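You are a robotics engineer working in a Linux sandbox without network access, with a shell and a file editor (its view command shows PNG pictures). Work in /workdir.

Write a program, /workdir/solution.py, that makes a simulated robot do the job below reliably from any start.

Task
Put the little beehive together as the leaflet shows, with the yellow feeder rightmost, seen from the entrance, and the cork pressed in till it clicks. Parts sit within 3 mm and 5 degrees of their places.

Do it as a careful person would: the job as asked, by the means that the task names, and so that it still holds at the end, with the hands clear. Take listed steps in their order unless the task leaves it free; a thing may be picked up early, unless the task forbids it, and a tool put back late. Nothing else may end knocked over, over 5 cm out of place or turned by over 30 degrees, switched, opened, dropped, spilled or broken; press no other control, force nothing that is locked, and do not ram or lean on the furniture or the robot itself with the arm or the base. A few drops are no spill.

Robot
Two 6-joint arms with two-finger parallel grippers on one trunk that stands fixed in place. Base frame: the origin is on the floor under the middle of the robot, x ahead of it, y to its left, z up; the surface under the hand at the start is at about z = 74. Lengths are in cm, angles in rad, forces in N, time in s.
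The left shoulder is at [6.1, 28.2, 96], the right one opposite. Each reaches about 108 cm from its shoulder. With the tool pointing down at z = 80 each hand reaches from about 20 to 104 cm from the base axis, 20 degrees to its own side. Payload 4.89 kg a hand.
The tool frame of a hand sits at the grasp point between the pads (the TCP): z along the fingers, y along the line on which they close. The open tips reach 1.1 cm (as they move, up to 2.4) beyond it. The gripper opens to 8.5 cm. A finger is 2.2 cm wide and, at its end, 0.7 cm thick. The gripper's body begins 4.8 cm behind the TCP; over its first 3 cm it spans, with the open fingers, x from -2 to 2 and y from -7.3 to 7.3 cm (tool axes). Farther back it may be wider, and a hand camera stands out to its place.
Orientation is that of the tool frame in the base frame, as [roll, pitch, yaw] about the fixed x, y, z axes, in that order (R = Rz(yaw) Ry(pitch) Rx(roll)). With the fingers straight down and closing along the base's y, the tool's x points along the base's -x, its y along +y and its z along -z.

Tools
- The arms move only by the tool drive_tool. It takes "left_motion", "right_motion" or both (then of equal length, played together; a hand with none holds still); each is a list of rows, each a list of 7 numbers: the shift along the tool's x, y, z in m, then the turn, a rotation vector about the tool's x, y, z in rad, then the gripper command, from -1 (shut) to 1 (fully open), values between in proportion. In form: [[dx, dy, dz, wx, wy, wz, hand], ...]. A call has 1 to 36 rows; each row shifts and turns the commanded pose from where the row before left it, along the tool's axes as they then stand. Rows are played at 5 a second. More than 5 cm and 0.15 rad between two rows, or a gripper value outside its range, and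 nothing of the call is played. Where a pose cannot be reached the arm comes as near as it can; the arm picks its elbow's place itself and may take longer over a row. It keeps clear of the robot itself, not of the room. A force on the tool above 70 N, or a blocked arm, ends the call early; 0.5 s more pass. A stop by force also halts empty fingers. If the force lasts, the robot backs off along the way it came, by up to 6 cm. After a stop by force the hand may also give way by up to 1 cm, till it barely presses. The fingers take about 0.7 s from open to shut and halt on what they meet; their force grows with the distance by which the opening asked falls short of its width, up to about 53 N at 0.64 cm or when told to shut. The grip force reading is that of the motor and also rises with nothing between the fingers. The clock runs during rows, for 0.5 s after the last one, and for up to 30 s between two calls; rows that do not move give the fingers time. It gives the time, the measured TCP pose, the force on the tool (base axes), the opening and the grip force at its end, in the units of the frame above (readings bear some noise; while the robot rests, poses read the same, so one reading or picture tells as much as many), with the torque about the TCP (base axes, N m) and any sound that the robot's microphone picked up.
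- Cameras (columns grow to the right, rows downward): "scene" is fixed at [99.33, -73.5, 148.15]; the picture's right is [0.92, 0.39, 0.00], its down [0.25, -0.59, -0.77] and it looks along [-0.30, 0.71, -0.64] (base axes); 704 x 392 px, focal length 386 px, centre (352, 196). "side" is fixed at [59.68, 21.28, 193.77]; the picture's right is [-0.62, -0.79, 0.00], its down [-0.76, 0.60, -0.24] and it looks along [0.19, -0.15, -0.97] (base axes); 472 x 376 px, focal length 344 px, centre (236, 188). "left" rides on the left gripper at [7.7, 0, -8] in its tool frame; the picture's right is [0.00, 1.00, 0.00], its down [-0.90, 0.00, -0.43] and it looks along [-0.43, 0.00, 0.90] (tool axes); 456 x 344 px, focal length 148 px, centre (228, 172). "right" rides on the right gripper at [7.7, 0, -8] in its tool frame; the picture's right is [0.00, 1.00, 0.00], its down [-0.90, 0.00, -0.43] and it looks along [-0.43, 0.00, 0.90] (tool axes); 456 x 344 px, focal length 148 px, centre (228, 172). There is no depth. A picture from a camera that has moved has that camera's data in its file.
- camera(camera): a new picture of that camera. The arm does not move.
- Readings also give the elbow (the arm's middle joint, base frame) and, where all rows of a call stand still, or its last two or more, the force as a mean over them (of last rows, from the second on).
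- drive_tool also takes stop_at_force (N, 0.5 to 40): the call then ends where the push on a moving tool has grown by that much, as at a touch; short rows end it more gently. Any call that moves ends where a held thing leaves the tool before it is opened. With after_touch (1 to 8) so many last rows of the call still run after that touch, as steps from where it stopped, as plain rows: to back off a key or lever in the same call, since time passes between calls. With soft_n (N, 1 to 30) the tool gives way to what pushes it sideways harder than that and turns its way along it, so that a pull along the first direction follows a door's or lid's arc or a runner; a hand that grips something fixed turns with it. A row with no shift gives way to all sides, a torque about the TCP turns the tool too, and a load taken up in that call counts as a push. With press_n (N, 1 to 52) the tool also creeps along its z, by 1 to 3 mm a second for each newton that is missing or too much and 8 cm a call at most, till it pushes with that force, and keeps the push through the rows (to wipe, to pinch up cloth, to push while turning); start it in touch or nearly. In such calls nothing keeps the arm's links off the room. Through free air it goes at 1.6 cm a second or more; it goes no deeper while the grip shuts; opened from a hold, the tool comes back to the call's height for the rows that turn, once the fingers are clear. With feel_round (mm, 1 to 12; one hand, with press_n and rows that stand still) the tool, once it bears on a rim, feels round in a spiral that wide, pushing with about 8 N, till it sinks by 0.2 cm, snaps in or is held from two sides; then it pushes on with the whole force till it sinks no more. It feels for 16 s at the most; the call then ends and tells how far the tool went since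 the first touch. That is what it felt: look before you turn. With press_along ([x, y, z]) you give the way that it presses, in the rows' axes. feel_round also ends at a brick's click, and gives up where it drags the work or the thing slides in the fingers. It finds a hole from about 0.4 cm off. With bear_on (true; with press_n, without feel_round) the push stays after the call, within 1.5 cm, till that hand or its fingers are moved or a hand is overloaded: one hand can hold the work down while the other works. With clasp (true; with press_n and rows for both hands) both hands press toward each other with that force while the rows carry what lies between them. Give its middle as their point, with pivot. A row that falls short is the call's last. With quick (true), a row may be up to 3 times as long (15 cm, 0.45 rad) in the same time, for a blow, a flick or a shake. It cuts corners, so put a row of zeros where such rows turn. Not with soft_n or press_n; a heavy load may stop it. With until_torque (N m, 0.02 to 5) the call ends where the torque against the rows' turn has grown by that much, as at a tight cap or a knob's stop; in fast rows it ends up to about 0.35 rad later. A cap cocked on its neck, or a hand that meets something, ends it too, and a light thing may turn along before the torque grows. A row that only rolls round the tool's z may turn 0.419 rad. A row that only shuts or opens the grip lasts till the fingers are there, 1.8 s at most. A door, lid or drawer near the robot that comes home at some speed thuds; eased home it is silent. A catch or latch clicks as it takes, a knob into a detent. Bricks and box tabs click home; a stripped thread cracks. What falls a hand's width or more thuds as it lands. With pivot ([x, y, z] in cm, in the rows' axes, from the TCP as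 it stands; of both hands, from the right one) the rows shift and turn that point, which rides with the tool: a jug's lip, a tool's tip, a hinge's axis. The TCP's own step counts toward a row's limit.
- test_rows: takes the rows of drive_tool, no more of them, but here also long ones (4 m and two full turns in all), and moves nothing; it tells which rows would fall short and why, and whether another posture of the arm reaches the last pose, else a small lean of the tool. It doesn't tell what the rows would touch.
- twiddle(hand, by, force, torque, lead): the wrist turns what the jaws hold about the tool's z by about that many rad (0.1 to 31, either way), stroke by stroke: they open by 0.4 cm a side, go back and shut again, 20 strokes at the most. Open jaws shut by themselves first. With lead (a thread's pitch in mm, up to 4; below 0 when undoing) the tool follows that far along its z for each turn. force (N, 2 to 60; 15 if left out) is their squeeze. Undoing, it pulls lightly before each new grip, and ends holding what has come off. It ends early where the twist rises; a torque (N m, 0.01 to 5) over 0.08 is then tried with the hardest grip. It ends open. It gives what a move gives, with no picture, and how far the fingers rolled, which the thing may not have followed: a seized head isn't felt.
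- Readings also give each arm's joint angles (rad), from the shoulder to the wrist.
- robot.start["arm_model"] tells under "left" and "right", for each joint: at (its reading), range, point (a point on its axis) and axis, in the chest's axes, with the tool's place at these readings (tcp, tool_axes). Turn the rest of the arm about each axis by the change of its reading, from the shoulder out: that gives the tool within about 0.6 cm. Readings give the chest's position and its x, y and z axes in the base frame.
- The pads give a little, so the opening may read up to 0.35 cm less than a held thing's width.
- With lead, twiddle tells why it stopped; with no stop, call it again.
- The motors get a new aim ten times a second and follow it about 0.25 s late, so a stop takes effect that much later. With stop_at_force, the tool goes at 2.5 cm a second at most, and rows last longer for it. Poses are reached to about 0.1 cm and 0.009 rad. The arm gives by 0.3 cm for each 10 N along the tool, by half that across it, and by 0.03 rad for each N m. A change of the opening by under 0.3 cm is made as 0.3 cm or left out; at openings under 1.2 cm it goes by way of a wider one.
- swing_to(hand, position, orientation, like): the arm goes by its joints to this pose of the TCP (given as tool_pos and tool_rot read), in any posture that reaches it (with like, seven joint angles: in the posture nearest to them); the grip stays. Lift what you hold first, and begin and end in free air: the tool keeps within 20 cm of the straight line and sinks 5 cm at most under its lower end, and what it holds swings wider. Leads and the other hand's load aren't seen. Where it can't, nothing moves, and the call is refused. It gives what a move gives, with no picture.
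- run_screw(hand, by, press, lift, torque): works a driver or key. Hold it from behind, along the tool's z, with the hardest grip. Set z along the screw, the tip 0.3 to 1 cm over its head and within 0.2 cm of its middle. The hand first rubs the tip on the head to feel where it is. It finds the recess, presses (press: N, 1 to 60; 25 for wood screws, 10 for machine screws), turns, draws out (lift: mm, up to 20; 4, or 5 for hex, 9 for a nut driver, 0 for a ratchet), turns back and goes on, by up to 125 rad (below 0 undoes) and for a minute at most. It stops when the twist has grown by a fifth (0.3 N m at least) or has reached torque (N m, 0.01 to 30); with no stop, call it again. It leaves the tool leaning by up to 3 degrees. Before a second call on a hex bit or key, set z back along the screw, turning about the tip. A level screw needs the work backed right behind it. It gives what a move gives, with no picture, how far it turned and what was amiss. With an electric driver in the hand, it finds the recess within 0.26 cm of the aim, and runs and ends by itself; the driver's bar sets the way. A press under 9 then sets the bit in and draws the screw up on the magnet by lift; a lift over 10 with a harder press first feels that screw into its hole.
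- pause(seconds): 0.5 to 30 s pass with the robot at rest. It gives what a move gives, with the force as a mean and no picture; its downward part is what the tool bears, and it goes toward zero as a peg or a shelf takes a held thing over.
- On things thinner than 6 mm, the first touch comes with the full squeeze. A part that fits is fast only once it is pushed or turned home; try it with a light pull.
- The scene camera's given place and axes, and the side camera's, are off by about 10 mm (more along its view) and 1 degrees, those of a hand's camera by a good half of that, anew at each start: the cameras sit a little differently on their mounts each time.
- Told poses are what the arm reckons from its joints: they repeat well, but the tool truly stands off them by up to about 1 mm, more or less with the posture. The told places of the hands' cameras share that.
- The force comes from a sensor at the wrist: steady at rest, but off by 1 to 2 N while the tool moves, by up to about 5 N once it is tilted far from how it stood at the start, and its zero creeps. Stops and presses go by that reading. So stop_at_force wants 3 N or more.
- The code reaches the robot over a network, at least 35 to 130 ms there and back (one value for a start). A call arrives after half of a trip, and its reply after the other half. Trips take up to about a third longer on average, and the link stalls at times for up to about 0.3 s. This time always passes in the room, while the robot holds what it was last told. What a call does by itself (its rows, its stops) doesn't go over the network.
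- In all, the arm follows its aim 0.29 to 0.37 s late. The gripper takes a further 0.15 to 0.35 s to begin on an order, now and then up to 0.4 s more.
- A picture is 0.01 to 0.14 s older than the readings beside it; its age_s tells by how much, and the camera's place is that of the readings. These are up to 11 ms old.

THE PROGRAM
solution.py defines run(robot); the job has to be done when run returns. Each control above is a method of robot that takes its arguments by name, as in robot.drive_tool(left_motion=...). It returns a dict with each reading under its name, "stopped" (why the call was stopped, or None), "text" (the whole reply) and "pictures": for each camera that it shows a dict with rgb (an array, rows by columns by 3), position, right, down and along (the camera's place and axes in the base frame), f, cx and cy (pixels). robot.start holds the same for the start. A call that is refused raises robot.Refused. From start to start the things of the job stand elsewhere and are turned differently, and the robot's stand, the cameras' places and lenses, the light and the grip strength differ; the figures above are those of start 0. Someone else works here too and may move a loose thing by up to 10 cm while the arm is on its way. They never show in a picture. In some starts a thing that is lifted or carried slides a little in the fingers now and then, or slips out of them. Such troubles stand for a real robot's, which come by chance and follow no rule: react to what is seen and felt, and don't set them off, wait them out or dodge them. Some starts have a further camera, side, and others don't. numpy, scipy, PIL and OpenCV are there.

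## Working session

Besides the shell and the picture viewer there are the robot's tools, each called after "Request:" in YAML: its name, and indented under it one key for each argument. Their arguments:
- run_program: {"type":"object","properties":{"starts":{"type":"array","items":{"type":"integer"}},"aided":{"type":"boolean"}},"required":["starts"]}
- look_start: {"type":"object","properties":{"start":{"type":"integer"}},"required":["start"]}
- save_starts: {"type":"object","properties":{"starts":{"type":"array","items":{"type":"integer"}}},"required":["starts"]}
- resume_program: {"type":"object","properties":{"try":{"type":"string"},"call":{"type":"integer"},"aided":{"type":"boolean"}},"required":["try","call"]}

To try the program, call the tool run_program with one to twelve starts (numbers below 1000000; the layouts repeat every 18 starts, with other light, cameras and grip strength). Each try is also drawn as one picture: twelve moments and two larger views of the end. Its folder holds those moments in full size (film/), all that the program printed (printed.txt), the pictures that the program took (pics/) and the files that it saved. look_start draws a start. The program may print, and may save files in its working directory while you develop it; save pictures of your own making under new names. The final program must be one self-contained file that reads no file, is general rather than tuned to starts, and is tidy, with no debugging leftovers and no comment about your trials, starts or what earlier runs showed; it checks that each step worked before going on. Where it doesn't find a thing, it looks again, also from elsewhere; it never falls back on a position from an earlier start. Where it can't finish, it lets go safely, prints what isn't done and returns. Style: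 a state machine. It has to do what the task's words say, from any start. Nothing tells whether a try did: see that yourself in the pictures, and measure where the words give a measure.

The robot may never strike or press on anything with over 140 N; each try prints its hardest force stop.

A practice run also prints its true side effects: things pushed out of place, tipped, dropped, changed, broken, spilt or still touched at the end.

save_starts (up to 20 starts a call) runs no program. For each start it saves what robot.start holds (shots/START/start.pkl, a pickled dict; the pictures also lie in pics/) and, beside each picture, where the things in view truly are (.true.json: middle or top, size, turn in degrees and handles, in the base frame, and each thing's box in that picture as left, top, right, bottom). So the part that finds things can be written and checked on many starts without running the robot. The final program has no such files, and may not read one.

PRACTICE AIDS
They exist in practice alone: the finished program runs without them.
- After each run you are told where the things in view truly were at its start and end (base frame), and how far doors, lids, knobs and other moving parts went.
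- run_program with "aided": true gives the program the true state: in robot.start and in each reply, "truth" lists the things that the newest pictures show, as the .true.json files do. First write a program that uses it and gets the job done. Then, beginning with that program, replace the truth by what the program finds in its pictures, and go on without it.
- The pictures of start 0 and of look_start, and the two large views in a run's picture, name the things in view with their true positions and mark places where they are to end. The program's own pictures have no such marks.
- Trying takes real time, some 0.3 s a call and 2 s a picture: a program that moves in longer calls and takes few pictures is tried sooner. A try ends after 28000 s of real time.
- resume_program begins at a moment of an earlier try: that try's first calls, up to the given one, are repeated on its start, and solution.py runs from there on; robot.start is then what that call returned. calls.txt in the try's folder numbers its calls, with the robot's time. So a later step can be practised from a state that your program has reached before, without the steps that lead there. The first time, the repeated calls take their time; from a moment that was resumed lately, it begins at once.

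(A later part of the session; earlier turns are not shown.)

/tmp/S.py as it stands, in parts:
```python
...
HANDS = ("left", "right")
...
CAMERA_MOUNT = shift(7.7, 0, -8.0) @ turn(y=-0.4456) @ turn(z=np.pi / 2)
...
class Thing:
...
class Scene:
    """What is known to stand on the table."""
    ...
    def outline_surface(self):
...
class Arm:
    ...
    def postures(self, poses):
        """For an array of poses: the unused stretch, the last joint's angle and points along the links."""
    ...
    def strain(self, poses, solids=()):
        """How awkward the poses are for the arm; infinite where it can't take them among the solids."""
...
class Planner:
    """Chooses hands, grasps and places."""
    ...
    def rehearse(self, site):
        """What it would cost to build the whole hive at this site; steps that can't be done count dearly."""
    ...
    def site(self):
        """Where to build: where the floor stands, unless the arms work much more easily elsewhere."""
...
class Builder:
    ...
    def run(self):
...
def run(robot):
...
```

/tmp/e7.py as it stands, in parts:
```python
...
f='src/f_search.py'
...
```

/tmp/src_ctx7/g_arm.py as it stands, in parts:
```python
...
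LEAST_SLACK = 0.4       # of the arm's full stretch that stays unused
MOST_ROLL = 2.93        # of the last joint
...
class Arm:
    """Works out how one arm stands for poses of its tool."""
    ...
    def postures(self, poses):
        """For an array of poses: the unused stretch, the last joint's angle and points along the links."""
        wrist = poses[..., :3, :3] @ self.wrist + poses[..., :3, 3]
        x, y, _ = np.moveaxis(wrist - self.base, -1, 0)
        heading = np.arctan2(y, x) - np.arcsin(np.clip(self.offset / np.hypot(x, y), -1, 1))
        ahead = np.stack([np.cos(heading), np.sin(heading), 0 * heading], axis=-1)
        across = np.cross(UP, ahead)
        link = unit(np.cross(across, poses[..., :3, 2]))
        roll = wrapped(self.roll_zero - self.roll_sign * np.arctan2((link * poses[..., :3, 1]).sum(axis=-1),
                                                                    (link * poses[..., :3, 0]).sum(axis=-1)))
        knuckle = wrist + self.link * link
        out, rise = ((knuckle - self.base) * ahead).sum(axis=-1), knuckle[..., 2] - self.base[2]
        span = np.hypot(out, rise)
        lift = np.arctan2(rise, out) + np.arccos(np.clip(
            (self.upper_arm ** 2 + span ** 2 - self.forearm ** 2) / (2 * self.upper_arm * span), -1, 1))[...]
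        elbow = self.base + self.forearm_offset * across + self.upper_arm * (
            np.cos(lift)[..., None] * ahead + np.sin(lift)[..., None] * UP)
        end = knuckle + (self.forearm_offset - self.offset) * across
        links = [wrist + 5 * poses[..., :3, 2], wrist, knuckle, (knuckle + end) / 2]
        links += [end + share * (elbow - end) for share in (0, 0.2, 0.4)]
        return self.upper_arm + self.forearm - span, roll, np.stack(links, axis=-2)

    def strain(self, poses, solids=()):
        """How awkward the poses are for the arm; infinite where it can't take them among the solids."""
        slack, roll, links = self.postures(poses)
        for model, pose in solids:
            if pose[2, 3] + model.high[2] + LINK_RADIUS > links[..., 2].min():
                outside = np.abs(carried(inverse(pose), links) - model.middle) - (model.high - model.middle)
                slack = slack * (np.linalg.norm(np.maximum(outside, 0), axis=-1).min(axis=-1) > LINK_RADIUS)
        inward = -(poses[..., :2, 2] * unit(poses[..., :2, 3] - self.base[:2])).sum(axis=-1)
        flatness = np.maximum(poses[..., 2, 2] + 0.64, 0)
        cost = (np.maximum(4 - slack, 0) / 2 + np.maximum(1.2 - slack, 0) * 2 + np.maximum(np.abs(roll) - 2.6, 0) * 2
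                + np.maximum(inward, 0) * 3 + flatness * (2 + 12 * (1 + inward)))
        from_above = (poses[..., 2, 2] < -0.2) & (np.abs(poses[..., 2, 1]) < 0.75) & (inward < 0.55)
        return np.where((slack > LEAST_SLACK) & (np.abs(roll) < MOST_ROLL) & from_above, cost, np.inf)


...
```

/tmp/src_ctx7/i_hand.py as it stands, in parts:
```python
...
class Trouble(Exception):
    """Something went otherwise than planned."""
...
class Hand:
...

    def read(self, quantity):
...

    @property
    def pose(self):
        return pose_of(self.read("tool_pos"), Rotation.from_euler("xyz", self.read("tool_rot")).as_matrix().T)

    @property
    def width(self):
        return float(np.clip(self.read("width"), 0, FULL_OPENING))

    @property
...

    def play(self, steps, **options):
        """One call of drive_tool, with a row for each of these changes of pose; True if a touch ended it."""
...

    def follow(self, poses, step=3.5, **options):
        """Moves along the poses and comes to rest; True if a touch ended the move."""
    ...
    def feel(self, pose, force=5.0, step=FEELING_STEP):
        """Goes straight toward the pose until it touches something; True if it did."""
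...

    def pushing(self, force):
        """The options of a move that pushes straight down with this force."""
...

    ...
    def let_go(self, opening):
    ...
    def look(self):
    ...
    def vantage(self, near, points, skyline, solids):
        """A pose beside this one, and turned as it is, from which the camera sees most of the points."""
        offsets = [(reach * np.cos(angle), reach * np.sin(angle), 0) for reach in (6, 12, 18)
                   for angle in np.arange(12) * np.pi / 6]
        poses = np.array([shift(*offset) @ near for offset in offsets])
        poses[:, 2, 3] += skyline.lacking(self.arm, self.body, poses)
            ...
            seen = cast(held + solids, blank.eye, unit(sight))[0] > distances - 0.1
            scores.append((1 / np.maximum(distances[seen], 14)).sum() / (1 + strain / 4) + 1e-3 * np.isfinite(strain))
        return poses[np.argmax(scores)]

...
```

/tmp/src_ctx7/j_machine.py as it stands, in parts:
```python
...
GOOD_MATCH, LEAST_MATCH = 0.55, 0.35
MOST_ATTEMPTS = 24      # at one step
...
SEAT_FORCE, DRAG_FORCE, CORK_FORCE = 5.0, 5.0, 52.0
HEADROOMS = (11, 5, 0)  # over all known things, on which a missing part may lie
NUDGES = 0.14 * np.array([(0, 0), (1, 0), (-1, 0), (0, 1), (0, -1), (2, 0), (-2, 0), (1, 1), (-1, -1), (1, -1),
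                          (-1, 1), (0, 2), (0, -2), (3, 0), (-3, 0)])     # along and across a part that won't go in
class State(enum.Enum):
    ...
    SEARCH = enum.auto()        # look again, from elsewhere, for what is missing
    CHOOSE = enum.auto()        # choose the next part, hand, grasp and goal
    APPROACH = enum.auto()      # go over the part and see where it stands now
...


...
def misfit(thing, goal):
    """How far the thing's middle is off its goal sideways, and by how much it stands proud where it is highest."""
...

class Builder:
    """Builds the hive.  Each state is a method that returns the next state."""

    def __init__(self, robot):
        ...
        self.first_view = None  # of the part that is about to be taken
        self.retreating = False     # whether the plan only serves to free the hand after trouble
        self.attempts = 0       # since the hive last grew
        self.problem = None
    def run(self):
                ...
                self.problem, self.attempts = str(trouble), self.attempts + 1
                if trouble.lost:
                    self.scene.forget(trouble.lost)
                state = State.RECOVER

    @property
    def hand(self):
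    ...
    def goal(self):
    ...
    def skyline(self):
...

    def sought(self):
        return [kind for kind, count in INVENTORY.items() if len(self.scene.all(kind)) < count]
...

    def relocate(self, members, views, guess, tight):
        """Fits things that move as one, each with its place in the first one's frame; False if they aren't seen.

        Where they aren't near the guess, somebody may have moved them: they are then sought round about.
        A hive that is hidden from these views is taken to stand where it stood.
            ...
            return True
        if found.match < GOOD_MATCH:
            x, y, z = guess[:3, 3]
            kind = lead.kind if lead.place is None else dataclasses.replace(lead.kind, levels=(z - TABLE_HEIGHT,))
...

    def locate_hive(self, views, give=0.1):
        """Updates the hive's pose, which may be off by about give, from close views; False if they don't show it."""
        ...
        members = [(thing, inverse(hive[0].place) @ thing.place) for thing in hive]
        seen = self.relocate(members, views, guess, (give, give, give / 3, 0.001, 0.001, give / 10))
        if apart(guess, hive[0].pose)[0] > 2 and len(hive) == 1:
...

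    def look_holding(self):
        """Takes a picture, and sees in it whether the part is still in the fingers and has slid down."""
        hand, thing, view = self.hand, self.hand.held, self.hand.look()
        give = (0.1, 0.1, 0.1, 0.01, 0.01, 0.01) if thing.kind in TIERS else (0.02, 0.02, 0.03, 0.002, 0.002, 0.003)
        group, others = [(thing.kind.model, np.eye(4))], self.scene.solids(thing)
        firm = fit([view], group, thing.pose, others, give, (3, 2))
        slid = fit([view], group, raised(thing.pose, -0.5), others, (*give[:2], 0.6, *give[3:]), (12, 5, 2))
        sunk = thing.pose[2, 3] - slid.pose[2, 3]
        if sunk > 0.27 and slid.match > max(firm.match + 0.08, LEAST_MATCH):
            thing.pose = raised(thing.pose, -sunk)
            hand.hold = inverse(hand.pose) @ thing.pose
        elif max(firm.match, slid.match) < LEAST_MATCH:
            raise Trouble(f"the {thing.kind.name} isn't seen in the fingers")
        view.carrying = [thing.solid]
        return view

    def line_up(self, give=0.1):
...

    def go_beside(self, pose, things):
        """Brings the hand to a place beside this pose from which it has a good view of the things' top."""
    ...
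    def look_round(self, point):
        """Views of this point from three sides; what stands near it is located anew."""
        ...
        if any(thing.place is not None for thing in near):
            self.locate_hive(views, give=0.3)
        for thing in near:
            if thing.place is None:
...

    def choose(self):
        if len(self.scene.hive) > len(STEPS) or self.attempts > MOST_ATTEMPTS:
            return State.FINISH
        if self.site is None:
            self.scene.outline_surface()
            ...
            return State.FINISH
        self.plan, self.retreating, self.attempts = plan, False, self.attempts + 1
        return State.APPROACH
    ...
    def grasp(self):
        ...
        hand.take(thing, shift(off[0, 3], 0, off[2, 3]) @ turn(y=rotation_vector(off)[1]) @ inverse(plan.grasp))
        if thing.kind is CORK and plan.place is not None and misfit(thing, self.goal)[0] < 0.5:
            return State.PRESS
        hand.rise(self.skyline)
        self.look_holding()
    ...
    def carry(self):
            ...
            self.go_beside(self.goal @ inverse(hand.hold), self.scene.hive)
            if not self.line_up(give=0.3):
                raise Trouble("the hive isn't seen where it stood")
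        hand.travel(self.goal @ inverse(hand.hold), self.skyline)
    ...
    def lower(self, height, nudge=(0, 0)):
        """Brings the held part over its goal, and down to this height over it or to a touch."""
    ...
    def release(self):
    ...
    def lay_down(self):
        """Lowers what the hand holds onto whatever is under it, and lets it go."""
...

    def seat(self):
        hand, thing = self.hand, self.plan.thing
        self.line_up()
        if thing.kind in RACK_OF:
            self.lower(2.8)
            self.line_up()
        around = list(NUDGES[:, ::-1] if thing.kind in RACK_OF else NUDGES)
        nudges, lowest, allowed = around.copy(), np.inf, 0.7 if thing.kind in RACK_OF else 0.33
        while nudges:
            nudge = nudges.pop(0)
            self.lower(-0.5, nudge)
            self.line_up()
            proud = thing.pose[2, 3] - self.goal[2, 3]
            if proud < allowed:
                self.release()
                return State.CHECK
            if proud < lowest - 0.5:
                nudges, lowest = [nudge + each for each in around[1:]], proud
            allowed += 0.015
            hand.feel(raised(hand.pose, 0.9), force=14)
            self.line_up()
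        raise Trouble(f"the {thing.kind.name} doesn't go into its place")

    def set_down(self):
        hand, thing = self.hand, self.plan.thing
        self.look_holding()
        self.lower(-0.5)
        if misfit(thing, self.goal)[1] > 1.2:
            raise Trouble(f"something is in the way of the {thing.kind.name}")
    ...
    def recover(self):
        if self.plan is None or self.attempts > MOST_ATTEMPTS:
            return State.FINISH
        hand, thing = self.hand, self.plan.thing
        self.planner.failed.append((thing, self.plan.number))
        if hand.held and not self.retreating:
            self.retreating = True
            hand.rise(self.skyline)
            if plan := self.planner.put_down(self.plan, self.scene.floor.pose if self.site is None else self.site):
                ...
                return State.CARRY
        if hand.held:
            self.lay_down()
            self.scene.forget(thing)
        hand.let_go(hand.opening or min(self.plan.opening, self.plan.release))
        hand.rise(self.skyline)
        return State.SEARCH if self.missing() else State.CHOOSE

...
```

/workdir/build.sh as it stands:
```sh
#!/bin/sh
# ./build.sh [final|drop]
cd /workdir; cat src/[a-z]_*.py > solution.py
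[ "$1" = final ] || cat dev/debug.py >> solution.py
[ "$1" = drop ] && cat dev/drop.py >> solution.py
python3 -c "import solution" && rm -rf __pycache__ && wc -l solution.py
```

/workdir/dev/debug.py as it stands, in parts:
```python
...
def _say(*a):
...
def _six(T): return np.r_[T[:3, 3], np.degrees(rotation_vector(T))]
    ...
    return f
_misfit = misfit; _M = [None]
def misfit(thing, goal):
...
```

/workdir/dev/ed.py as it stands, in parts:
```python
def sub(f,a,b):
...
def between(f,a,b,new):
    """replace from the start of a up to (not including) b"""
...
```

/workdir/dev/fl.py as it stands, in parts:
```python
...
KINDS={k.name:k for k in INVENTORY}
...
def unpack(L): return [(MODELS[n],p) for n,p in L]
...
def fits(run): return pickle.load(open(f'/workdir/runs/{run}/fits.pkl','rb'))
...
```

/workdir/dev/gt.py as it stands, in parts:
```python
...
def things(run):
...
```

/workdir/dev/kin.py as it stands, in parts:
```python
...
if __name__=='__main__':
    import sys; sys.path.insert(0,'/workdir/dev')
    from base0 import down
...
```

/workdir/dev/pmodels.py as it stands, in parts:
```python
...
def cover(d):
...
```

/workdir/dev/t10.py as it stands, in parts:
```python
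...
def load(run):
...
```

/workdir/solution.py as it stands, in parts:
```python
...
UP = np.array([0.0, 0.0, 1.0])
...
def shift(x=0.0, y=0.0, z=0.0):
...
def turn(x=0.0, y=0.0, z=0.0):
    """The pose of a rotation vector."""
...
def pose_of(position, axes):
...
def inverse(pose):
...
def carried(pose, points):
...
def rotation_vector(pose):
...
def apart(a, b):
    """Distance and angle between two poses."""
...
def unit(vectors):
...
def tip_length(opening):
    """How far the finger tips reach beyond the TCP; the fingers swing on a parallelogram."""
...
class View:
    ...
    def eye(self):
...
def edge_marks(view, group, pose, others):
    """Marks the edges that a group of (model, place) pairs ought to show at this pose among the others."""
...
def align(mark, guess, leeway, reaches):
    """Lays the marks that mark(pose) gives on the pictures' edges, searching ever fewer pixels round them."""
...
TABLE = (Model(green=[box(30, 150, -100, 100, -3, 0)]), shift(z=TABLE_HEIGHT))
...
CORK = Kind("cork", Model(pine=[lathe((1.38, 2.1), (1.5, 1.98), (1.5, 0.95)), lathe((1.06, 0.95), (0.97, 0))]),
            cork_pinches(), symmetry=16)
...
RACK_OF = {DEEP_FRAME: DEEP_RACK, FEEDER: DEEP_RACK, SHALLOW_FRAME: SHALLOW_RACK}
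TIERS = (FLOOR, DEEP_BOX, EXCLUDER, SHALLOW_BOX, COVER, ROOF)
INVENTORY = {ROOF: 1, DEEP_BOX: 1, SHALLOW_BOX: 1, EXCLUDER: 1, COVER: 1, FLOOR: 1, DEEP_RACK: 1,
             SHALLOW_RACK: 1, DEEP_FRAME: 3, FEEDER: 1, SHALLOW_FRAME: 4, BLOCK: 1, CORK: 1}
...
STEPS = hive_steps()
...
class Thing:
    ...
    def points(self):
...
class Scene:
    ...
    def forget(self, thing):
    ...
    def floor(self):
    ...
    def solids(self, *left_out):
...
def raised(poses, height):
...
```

```bash
cd /workdir/dev && cat > /tmp/e1.py <<'E'
import sys; sys.path.insert(0,'/workdir/dev')
from ed import *
M='src/j_machine.py'
# ---- arm model
sub('src/g_arm.py','''        links = [wrist + 5 * poses[..., :3, 2], wrist, knuckle, (knuckle + end) / 2]
        links += [end + share * (elbow - end) for share in (0, 0.2, 0.4)]
''','''        links = [knuckle + share * (end - knuckle) for share in (0, 0.6, 1.2)] + [wrist, wrist + 5 * poses[..., :3, 2]]
        links += [end + share * (elbow - end) for share in (0, 0.2, 0.4)]
''')
sub('src/g_arm.py','''        return np.where((slack > LEAST_SLACK) & (np.abs(roll) < MOST_ROLL) & from_above, cost, np.inf)
''','''        off_forearm = (poses[..., :3, 2] * unit(links[..., 1, :] - links[..., 0, :])).sum(axis=-1) < 0.8
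        return np.where((slack > LEAST_SLACK) & (np.abs(roll) < MOST_ROLL) & from_above & off_forearm, cost, np.inf)
''')
# ---- hand
sub('src/i_hand.py','''    def play(self, steps, **options):''','''    @property
    def pads(self):
        """The pose between the pads: they close along its x, and its z points as nearly up as can be."""
        across = self.pose[:3, 1]
        up = unit(UP - across * across[2])
        return pose_of((self.pose @ shift(z=tip_length(self.width) - 0.7))[:3, 3], [across, np.cross(up, across), up])

    def play(self, steps, **options):''')
sub('src/i_hand.py','''    def pushing(self, force):''','''    def back_out(self):
        """Goes back along the last route, from wherever on it the hand is, to its start."""
        reached = np.argmin([apart(self.pose, pose)[0] for pose in self.trail])
        self.follow(self.trail[:reached][::-1], step=2)

    def pushing(self, force):''')
sub('src/i_hand.py','''            scores.append((1 / np.maximum(distances[seen], 14)).sum() / (1 + strain / 4) + 1e-3 * np.isfinite(strain))
''','''            risk = strain / 4 + 3 * any(place[0, 3] < skyline.front + 5 for _, place in held)
            scores.append((1 / np.maximum(distances[seen], 14)).sum() / (1 + risk) + 1e-3 * np.isfinite(strain))
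''')
sub('src/i_hand.py','''        """A pose beside this one, and turned as it is, from which the camera sees most of the points."""''',
'''        """A pose beside this one, and turned as it is, from which the camera sees most of the points.

        What the hand holds is kept over the table.
        """''')
# ---- machine
sub(M,'''    CHOOSE = enum.auto() ''','''    INSPECT = enum.auto()       # look at the hive from all sides after trouble there
    CHOOSE = enum.auto() ''')
sub(M,'''class Builder:
''','''def slipped(view, thing, pads, others, canted):
    """A held thing's pose after a look at it: as it was, unless it has clearly moved between the pads.

    It may slide down; a frame that is held near its end may swing as it does, and a canted one may stay askew.
    """
    place = inverse(pads) @ thing.pose
    give = np.array((0.1, 0.1, 0.1, 0.01, 0.01, 0.01) if thing.kind in TIERS else (0.02, 0.02, 0.03, 0.002, 0.002, 0.003))
    lever = abs(carried(place, thing.kind.model.middle)[1]) * (thing.kind in RACK_OF)

    def trial(drop, more, reaches=(12, 5, 2)):
        found = align(lambda pose: [edge_marks(view, [(thing.kind.model, place)], pose, others)],
                      pads @ shift(z=-drop), give + more, reaches)
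        move = inverse(pads) @ found.pose
        return found.match, -move[2, 3], rotation_vector(move)

    options = [(max(trial(0, 0, (3, 2))[0], 0.3), np.eye(4))]
    for swing, least, margin in [(0, 0.27, 0.08)] + [(0.02 + 0.06 * lever, 0.15, 0.14)] * int(lever > 1):
        match, sunk, turned = trial(0.45, (0, 0, 0.5, swing, 0, 0))
        if sunk > least:
            options.append((match - margin - 0.3 * max(sunk - 0.7, 0), shift(z=-sunk) @ turn(x=turned[0] * (swing > 0))))
    if canted:
        match, _, turned = trial(0, (0, 0, 0.1, 0, 0.13, 0))
        options.append((match - 0.07, turn(y=turned[1])))
    return pads @ max(options, key=lambda each: each[0])[1] @ place


class Builder:
''')
sub(M,'''        self.retreating = False     # whether the plan only serves to free the hand after trouble
''','''        self.axis = None        # a point of the upright line at which the last tier was aimed
        self.setbacks = 0       # since the part in the hand was taken
        self.in_doubt = False   # whether there was trouble at the hive since it was last inspected
''')
sub(M,'''                if trouble.lost:
                    self.scene.forget(trouble.lost)
''','''                if trouble.lost:
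                    self.scene.forget(trouble.lost)
                elif state in (State.CARRY, State.SEAT, State.PRESS, State.CHECK) and self.plan.place is not None:
                    self.in_doubt = True
''')
sub(M,'''    def sought(self):''','''    @property
    def corked(self):
        """Whether the part at hand is the cork, and sticks in its hole: pulling it would lift the cover."""
        thing = self.plan.thing
        return (thing.kind is CORK and self.plan.place is not None and misfit(thing, self.goal)[0] < 0.9
                and thing.pose[2, 3] < self.goal[2, 3] + 1.3)

    def sought(self):''')
sub(M,'''    def relocate(self, members, views, guess, tight):''','''    def relocate(self, members, views, guess, tight, roam=True):''')
sub(M,'''        Where they aren't near the guess, somebody may have moved them: they are then sought round about.''',
'''        Where they aren't near the guess, somebody may have moved them: with roam, they are then sought round about.''')
sub(M,'''        if found.match < GOOD_MATCH:
            x, y, z''','''        if roam and found.match < GOOD_MATCH:
            x, y, z''')
sub(M,'''    def locate_hive(self, views, give=0.1):''','''    def locate_hive(self, views, give=0.1, roam=False):''')
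sub(M,'''(give, give, give / 3, 0.001, 0.001, give / 10))''','''(give, give, give / 3, 0.001, 0.001, give / 10), roam)''')
between(M,'''    def look_holding(self):''','''    def go_beside(''','''    def look_holding(self):
        """Takes a picture, and sees in it whether the part has moved in the fingers."""
        hand, thing, view = self.hand, self.hand.held, self.hand.look()
        canted = thing.kind in RACK_OF and apart(self.plan.taking, self.plan.grasp)[1] > 0.1
        thing.pose = slipped(view, thing, hand.pads, self.scene.solids(thing), canted)
        hand.hold, view.carrying = inverse(hand.pose) @ thing.pose, [thing.solid]
        return view

    def look_past(self):
        """Takes a picture in which the held part only hides things."""
        view = self.hand.look()
        view.carrying = [self.hand.held.solid]
        return view

''')
sub(M,'''            self.locate_hive(views, give=0.3)
''','''            self.locate_hive(views, give=0.3, roam=True)
''')
sub(M,'''    def choose(self):
        if len(self.scene.hive) > len(STEPS) or self.attempts > MOST_ATTEMPTS:
            return State.FINISH
''','''    def inspect(self):
        self.in_doubt = False
        self.look_round(np.r_[self.scene.floor.pose[:2, 3], max(thing.points[:, 2].max() for thing in self.scene.hive)])
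        return State.CHOOSE

    def choose(self):
        if len(self.scene.hive) > len(STEPS) or self.attempts > MOST_ATTEMPTS:
            return State.FINISH
        if self.in_doubt and self.scene.hive:
            return State.INSPECT
''')
sub(M,'''self.plan, self.retreating, self.attempts = plan, False, self.attempts + 1''','''self.plan, self.setbacks, self.attempts = plan, 0, self.attempts + 1''')
sub(M,'''        if thing.kind is CORK and plan.place is not None and misfit(thing, self.goal)[0] < 0.5:
            return State.PRESS
''','''        if self.corked:
            return State.PRESS
''')
sub(M,'''            if not self.line_up(give=0.3):
''','''            if not self.locate_hive([self.look_holding()], give=0.3) and not self.failures:
''')
between(M,'''    def seat(self):''','''    def set_down(self):''','''    def seat(self):
        hand, thing, hanging = self.hand, self.plan.thing, self.plan.thing.kind in RACK_OF
        self.locate_hive([self.look_holding()])
        if hanging:
            self.lower(2.8)
            self.locate_hive([self.look_past()])
        plumb = np.zeros(2)
        if thing.kind in TIERS and self.axis is not None:
            plumb = carried(inverse(self.goal), self.axis)[:2].clip(-TIER_PLAY, TIER_PLAY)
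        around = list(NUDGES[:, ::-1] if hanging else NUDGES)
        nudges, lowest, allowed = [plumb + each for each in around], np.inf, 0.7 if hanging else 0.33
        while nudges:
            nudge = nudges.pop(0)
            self.lower(-0.5, nudge)
            self.locate_hive([self.look_past() if hanging else self.look_holding()])
            proud = thing.pose[2, 3] - self.goal[2, 3]
            if proud < allowed:
                self.axis = carried(self.goal, np.r_[plumb, 0]) if thing.kind in TIERS else self.axis
                self.release()
                return State.CHECK
            if proud < lowest - 0.5:
                nudges, lowest = [nudge + each for each in around[1:]], proud
            allowed += 0.015
            hand.feel(raised(hand.pose, 0.9), force=14)
            self.locate_hive([self.look_holding()])
        raise Trouble(f"the {thing.kind.name} doesn't go into its place")

''')
sub(M,'''        self.line_up()
        self.lower(-0.5)
        hand.push_down''','''        self.locate_hive([self.look_holding()])
        self.lower(-0.5)
        hand.push_down''')
sub(M,'''        if hand.held and not self.retreating:
            self.retreating = True
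            hand.rise''','''        self.setbacks += 1
        if self.corked:
            hand.let_go(self.plan.release)
        if hand.held and self.setbacks == 1:
            hand.rise''')
sub(M,'''        if hand.held:
            self.lay_down()
            self.scene.forget(thing)
        hand.let_go''','''        if hand.held:
            if self.setbacks > 2:
                hand.back_out()
            self.lay_down()
            self.scene.forget(thing)
        hand.let_go''')
sub(M,'''HEADROOMS = ''','''TIER_PLAY = 0.12        # by which a tier is aimed off the one below, so that their play doesn't add up
HEADROOMS = ''')
sub('dev/debug.py','''_misfit = misfit;''','''_slipped = slipped
def slipped(view, thing, pads, others, canted):
    p = _slipped(view, thing, pads, others, canted); names = {id(k.model): k.name for k in INVENTORY}; names[id(TABLE[0])] = 'table'
    pack = lambda L: [(names[id(m)], p) for m, p in L]
    _say(f"      fit #{_N[0]} in hand moved {_six(inverse(thing.pose) @ p)}")
    for g, r in ((thing.pose, (3, 2)), (raised(thing.pose, -0.5), (12, 5, 2))):
        _LOG.append(dict(n=_N[0], views=[(v.n, v.pose, v.opening, v.hand, v.mount, []) for v in [view]], group=pack([(thing.kind.model, np.eye(4))]), guess=g, others=pack(others), leeway=None, reaches=r, pose=p, match=0, truth=_TRUTH[0]))
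    return p
_misfit = misfit;''')
E
python3 /tmp/e1.py && cd .. && ./build.sh && grep -n "line_up\|retreating" solution.py
```

```text
2318 solution.py
```

```bash
cd /workdir/dev && grep -l "rehearse\|\.site()" *.py; cat t32.py | head -50; cat fl.py | head -40
```

```text
t10.py
from fl import *
def agree_pic(v,group,pose,others,sc=4):
    m=edge_marks(v,group,pose,others).search(2); a=agreement(m.offsets,m.strengths,np.zeros(len(m.points)),0.9).max(axis=1)
    im=cv2.resize(v.raw,None,fx=sc,fy=sc,interpolation=cv2.INTER_CUBIC)
    for p,g,w in zip(m.pixels,a,m.weights):
        q=((p+0.5)*sc-0.5); cv2.circle(im,(int(q[0]*16),int(q[1]*16)),int(10+8*w),(255,0,0) if g<0.4 else (0,0,255),-1,cv2.LINE_AA,4)
    lo=np.maximum(m.pixels.min(0)-8,0).astype(int)*sc; hi=(m.pixels.max(0)+8).astype(int)*sc
    return im[lo[1]:hi[1],lo[0]:hi[0]]
if __name__=='__main__':
  ims=[]
  for run in sys.argv[2:]:
    f=[f for f in fits(run) if f['group'][0][0]==sys.argv[1] and f['reaches']==(3,2)][0]
    print(f['n'],f['match']); ims.append(agree_pic(view(run,f['views'][0]),unpack(f['group']),f['pose'],unpack(f['others']),3))
  side(ims,'/tmp/a.png')
"""load fits of a debug run"""
import sys, pickle, json, glob, numpy as np, cv2
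sys.path.insert(0,'/workdir')
import importlib.util, os
os.system('cd /workdir && cat src/[a-z]_*.py > /tmp/S.py')
sys.path.insert(0,'/tmp')
import S
from S import *
from PIL import Image
np.set_printoptions(precision=2, suppress=True, linewidth=200)
KINDS={k.name:k for k in INVENTORY}
MODELS={k.name:k.model for k in INVENTORY}; MODELS['table']=TABLE[0]
NAMES = {'hive floor':FLOOR,'entrance block':BLOCK,'deep hive box':DEEP_BOX,'deep frame':DEEP_FRAME,'frame feeder':FEEDER,'queen excluder':EXCLUDER,'shallow hive box':SHALLOW_BOX,'shallow frame':SHALLOW_FRAME,'inner cover':COVER,'cork bung':CORK,'hive roof':ROOF}
def unpack(L): return [(MODELS[n],p) for n,p in L]
def picture(run,n,hand):
    f=f'/workdir/runs/{run}/pics/{n:03d}_{hand}'
    d=json.load(open(f+'.json')); d['rgb']=np.array(Image.open(f+'.png').convert('RGB')); return d
@functools.cache
def index(run,hand):
    fs=sorted(glob.glob(f'/workdir/runs/{run}/pics/*_{hand}.json'))
    return [int(os.path.basename(f).split('_')[0]) for f in fs], np.array([camera_pose(json.load(open(f))) for f in fs])
def view(run,v):
    n,pose,opening,hand,mount,carrying=v
    ns,P=index(run,hand)
    d=np.abs(P-pose@inverse(mount)).max(axis=(1,2))
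    p=picture(run,ns[int(d.argmin())],hand)
    w=View(p,pose,clear_of_gripper(p,CAMERA_MOUNT@mount,opening),calib(run,hand)[1]); w.carrying=unpack(carrying); w.n=n; w.raw=p['rgb']; w.mount=mount; w.opening=opening; w.hand=hand
    return w
def fits(run): return pickle.load(open(f'/workdir/runs/{run}/fits.pkl','rb'))
def six(T): return np.r_[T[:3, 3], np.degrees(rotation_vector(T))]
def truth_of(kind,pose,truth):
    c = carried(pose, kind.model.middle)
    T = [t for t in truth or [] if NAMES.get(t['name']) is kind]
    return min(T, key=lambda t: np.linalg.norm(t['centre'] - c)) if T else None
def true_pose(kind,pose,truth):
    t=truth_of(kind,pose,truth)
    yaw=yaw_of(pose)+wrapped(np.radians(t['yaw'])-yaw_of(pose),np.pi)
    return upright(*t['centre'],yaw)@shift(*-kind.model.middle)
def draw(v,sets,others,scale=4,pad=25,box=None):
    """sets: list of (group,pose,colour)"""
```

```bash
cd /workdir/dev && export OMP_NUM_THREADS=1 OPENBLAS_NUM_THREADS=1 && cat > p1.py <<'E'
"""rehearse all layouts from recorded surveys"""
from fl import *
import re,time,multiprocessing as mp
def scene_of(run):
    sc=Scene()
    for l in open(f'/workdir/runs/{run}/trace.txt'):
        if l.startswith('== '): break
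        m=re.match(r'(?:   |  FOUND )([a-z ]+) \[([^\]]*)\]',l)
        if m and m[1] in KINDS:
            p=np.array(m[2].split(),float); sc.things.append(Thing(KINDS[m[1]],shift(*p[:3])@turn(*np.radians(p[3:]))))
    sc.outline_surface(); return sc
def work(run):
    n=int(run[9:]); sc=scene_of(run); st=pickle.load(open(f'/workdir/shots/{n%18}/start.pkl','rb'))
    pl=Planner([Arm(st,h) for h in HANDS],sc); t0=time.time(); site=pl.site()
    return f'{run} L{n%18} things {len(sc.things)} moved {apart(site,sc.floor.pose)[0]:.0f} cost {pl.rehearse(site):.0f} t{time.time()-t0:.0f}'
if __name__=='__main__':
    runs=[f'026_start{n}' for n in range(72,84)]+[f'013_start{n}' for n in range(48,54)]
    with mp.Pool(2) as P:
        for r in P.imap(work,runs): print(r,flush=True)
E
time python3 p1.py > /tmp/new.txt; cp ../src/g_arm.py /tmp/g_new.py; cp /tmp/src_ctx7/g_arm.py ../src/g_arm.py; python3 p1.py > /tmp/old.txt; cp /tmp/g_new.py ../src/g_arm.py; paste /tmp/old.txt /tmp/new.txt | awk '{print $1,$2,$4,"old",$6,$8,"new",$15,$17,$18}'
```

```text
Still running in the background as job /tmp/bash_jobs.1000/104e9bac8464 (pid 8798).
real	5m51.757s
user	10m34.144s
sys	0m15.223s
```

```bash
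J=/tmp/bash_jobs.1000/104e9bac8464; ls $J; cat $J/rc 2>/dev/null; cat $J/stdout; pgrep -af p1.py; cd /workdir; cmp src/g_arm.py /tmp/g_new.py && echo "new arm model in place"; wc -l /tmp/old.txt /tmp/new.txt
```

```text
pid
rc
stderr
stdout
waiter
0
026_start72 L0 18 old 0 30 new 0 30 t6
026_start73 L1 18 old 10 18 new 10 18 t29
026_start74 L2 18 old 0 20 new 0 20 t6
026_start75 L3 18 old 0 31 new 0 31 t116
026_start76 L4 18 old 27 26 new 27 26 t59
026_start77 L5 18 old 18 36 new 18 36 t35
026_start78 L6 18 old 5 15 new 5 15 t34
026_start79 L7 18 old 0 42 new 0 42 t67
026_start80 L8 18 old 0 24 new 0 24 t7
026_start81 L9 18 old 0 29 new 0 29 t8
026_start82 L10 18 old 0 22 new 0 22 t7
026_start83 L11 18 old 0 27 new 0 27 t10
013_start48 L12 18 old 0 27 new 0 27 t8
013_start49 L13 18 old 5 21 new 5 21 t39
013_start50 L14 18 old 7 25 new 7 25 t34
013_start51 L15 18 old 7 22 new 7 22 t121
013_start52 L16 18 old 7 22 new 7 22 t30
013_start53 L17 18 old 10 23 new 10 23 t37
new arm model in place
  18 /tmp/old.txt
  18 /tmp/new.txt
  36 total
```

```bash
cd /workdir/dev && export OMP_NUM_THREADS=1 OPENBLAS_NUM_THREADS=1 && cat > l3.py <<'E'
from fl import *
def tool_at(run,n):
    v=min((f for f in fits(run) if len(f['views'])==1),key=lambda f:abs(f['n']-n)); print('n',v['n'],end=' '); w=v['views'][0]
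    return w[1]@inverse(w[4])@inverse(CAMERA_MOUNT),w[3],unpack(v['others'])
for run,n in (('026_start79',480),('012_start43',385),('026_start73',348),('026_start74',128)):
    T,h,others=tool_at(run,n); st=pickle.load(open(f'/workdir/shots/{int(run[9:])%18}/start.pkl','rb')); arm=Arm(st,h)
    if n==348: T=raised(T,-2.9)
    L=arm.postures(T)[2]; g=np.array([np.linalg.norm(np.maximum(np.abs(carried(inverse(p),L)-m.middle)-(m.high-m.middle),0),axis=-1) for m,p in others]).min(axis=0)
    print(run,h,T[:3,3],'strain',arm.strain(T[None],others),'gaps',g)
E
python3 l3.py; cd ..
cat runs/026_start72/printed.txt runs/026_start83/printed.txt | cut -c1-150 | head -30; grep -n "^CHOOSE\|^== " runs/026_start83/trace.txt | grep -B1 "== cork" | head -4 | cut -c1-120;  grep -n "^CHOOSE\|^== " runs/026_start72/trace.txt | grep -B1 "== inner" | head -2| cut -c1-120
```

```text
n 480 026_start79 left [ 74.65 -16.58  80.46] strain [inf] gaps [11.4   7.86  4.37  6.4   7.78  5.54 12.35 19.36]
n 385 012_start43 left [ 74.34 -11.06  80.55] strain [inf] gaps [11.57  8.35  5.21  5.78  5.88  6.24 13.41 20.58]
n 344 026_start73 right [69.23 21.72 83.05] strain [0.] gaps [15.21  9.02  5.81 15.7  14.22  6.62 13.9  21.19]
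n 128 026_start74 left [88.37 52.04 94.93] strain [inf] gaps [18.67 17.95 17.89 18.62 16.49 17.9  20.85 23.92]
#374 seat TROUBLE Trouble('the left arm fell short of its pose')
#395 carry TROUBLE Trouble("the hive isn't seen where it stood")
#415 carry TROUBLE Trouble("the hive isn't seen where it stood")
#436 carry TROUBLE Trouble("the hive isn't seen where it stood")
#455 carry TROUBLE Trouble("the hive isn't seen where it stood")
#625 seat TROUBLE Trouble("the roof doesn't go into its place")
#628 set_down TROUBLE Trouble("the roof isn't seen in the fingers")
#639 found roof [93.  32.1 76.6] up [0. 0. 1.] err [-0.01  0.11 -0.05] yaw -0.0 tilt 0.1/0
#667 check TROUBLE Trouble("the roof doesn't sit in its place")
#694 check TROUBLE Trouble("the roof doesn't sit in its place")
#796 seat TROUBLE Trouble("the roof doesn't go into its place")
The hive is built.
calls 850 real 1329
#46 found shallow frame [ 62.7 -23.5  77.3] up [ 0.04 -0.    1.  ] err [ 0.26 -0.15 -0.01] yaw 0.0 tilt 2.5/0
#329 carry TROUBLE Trouble('the shallow frame left the fingers')
#343 found shallow frame [65.7 -2.6 76. ] up [-0.98  0.2  -0.02] err [ 0.2  -0.12  0.  ] yaw 84.4 tilt 91.3/93
#343 turn shallow frame to [77. 29. 79.] up [ 0.  -1.   0.2] cost 8
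#361 turn shallow frame to [66. 24. 74.] up [0. 0. 1.] cost 4
#471 seat TROUBLE Trouble("the shallow frame doesn't go into its place")
#563 check TROUBLE Trouble("the shallow frame isn't seen in its place")
#573 found shallow frame [84.9  5.1 98.6] up [-0.05  0.37  0.93] err [ 0.19  0.32 -0.02] yaw 0.7 tilt 21.7/21
#573 turn shallow frame to [70. 26. 74.] up [0. 0. 1.] cost 3
#668 check TROUBLE Trouble("the cork hasn't clicked")
#675 press TROUBLE Trouble("the cork isn't seen in the fingers")
Not done (not found: cork): cork, roof
calls 752 real 1308
1837:CHOOSE #639 real 1096
1838:== cork at [66.92  4.09 74.04  0.01  0.    0.84] left lean 10 cant 0 pinch [0.  0.  1.1] w3.0 open 5.0/5.0 cost 0.4
1897:CHOOSE #668 real 1145
1898:== cork at [85.2   9.99 98.68 -0.05  0.09  0.45] left lean 10 cant 0 pinch [0.  0.  1.1] w3.0 open 5.0/5.0 cost 1.1
953:CHOOSE #358 real 586
954:== inner cover at [ 93.33  28.49  73.92   0.11  -0.15 177.95] left lean 10 cant 0 pinch [ 0.  -6.4  1.3] w1.2 open 3
```

```bash
cd /workdir/dev && export OMP_NUM_THREADS=1 OPENBLAS_NUM_THREADS=1 && python3 - <<'E'
from ed import *
sub('src/g_arm.py','for share in (0, 0.6, 1.2)]','for share in (0, 0.65, 1.3)]')
sub('src/j_machine.py','''        if self.plan is None or self.attempts > MOST_ATTEMPTS:
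            return State.FINISH
''','''        if self.attempts > (3 if self.plan is None else MOST_ATTEMPTS):
            return State.FINISH
        if self.plan is None:
            return State.SEARCH if self.scene.things else State.SURVEY
''')
E
python3 l3.py; cd ..; ./build.sh
```

```text
n 480 026_start79 left [ 74.65 -16.58  80.46] strain [inf] gaps [11.4   7.57  3.79  6.4   7.78  5.54 12.35 19.36]
n 385 012_start43 left [ 74.34 -11.06  80.55] strain [inf] gaps [11.57  8.08  4.71  5.78  5.88  6.24 13.41 20.58]
n 344 026_start73 right [69.23 21.72 83.05] strain [inf] gaps [15.21  8.6   5.42 15.7  14.22  6.62 13.9  21.19]
n 128 026_start74 left [88.37 52.04 94.93] strain [inf] gaps [18.67 17.94 17.89 18.62 16.49 17.9  20.85 23.92]
2320 solution.py
```

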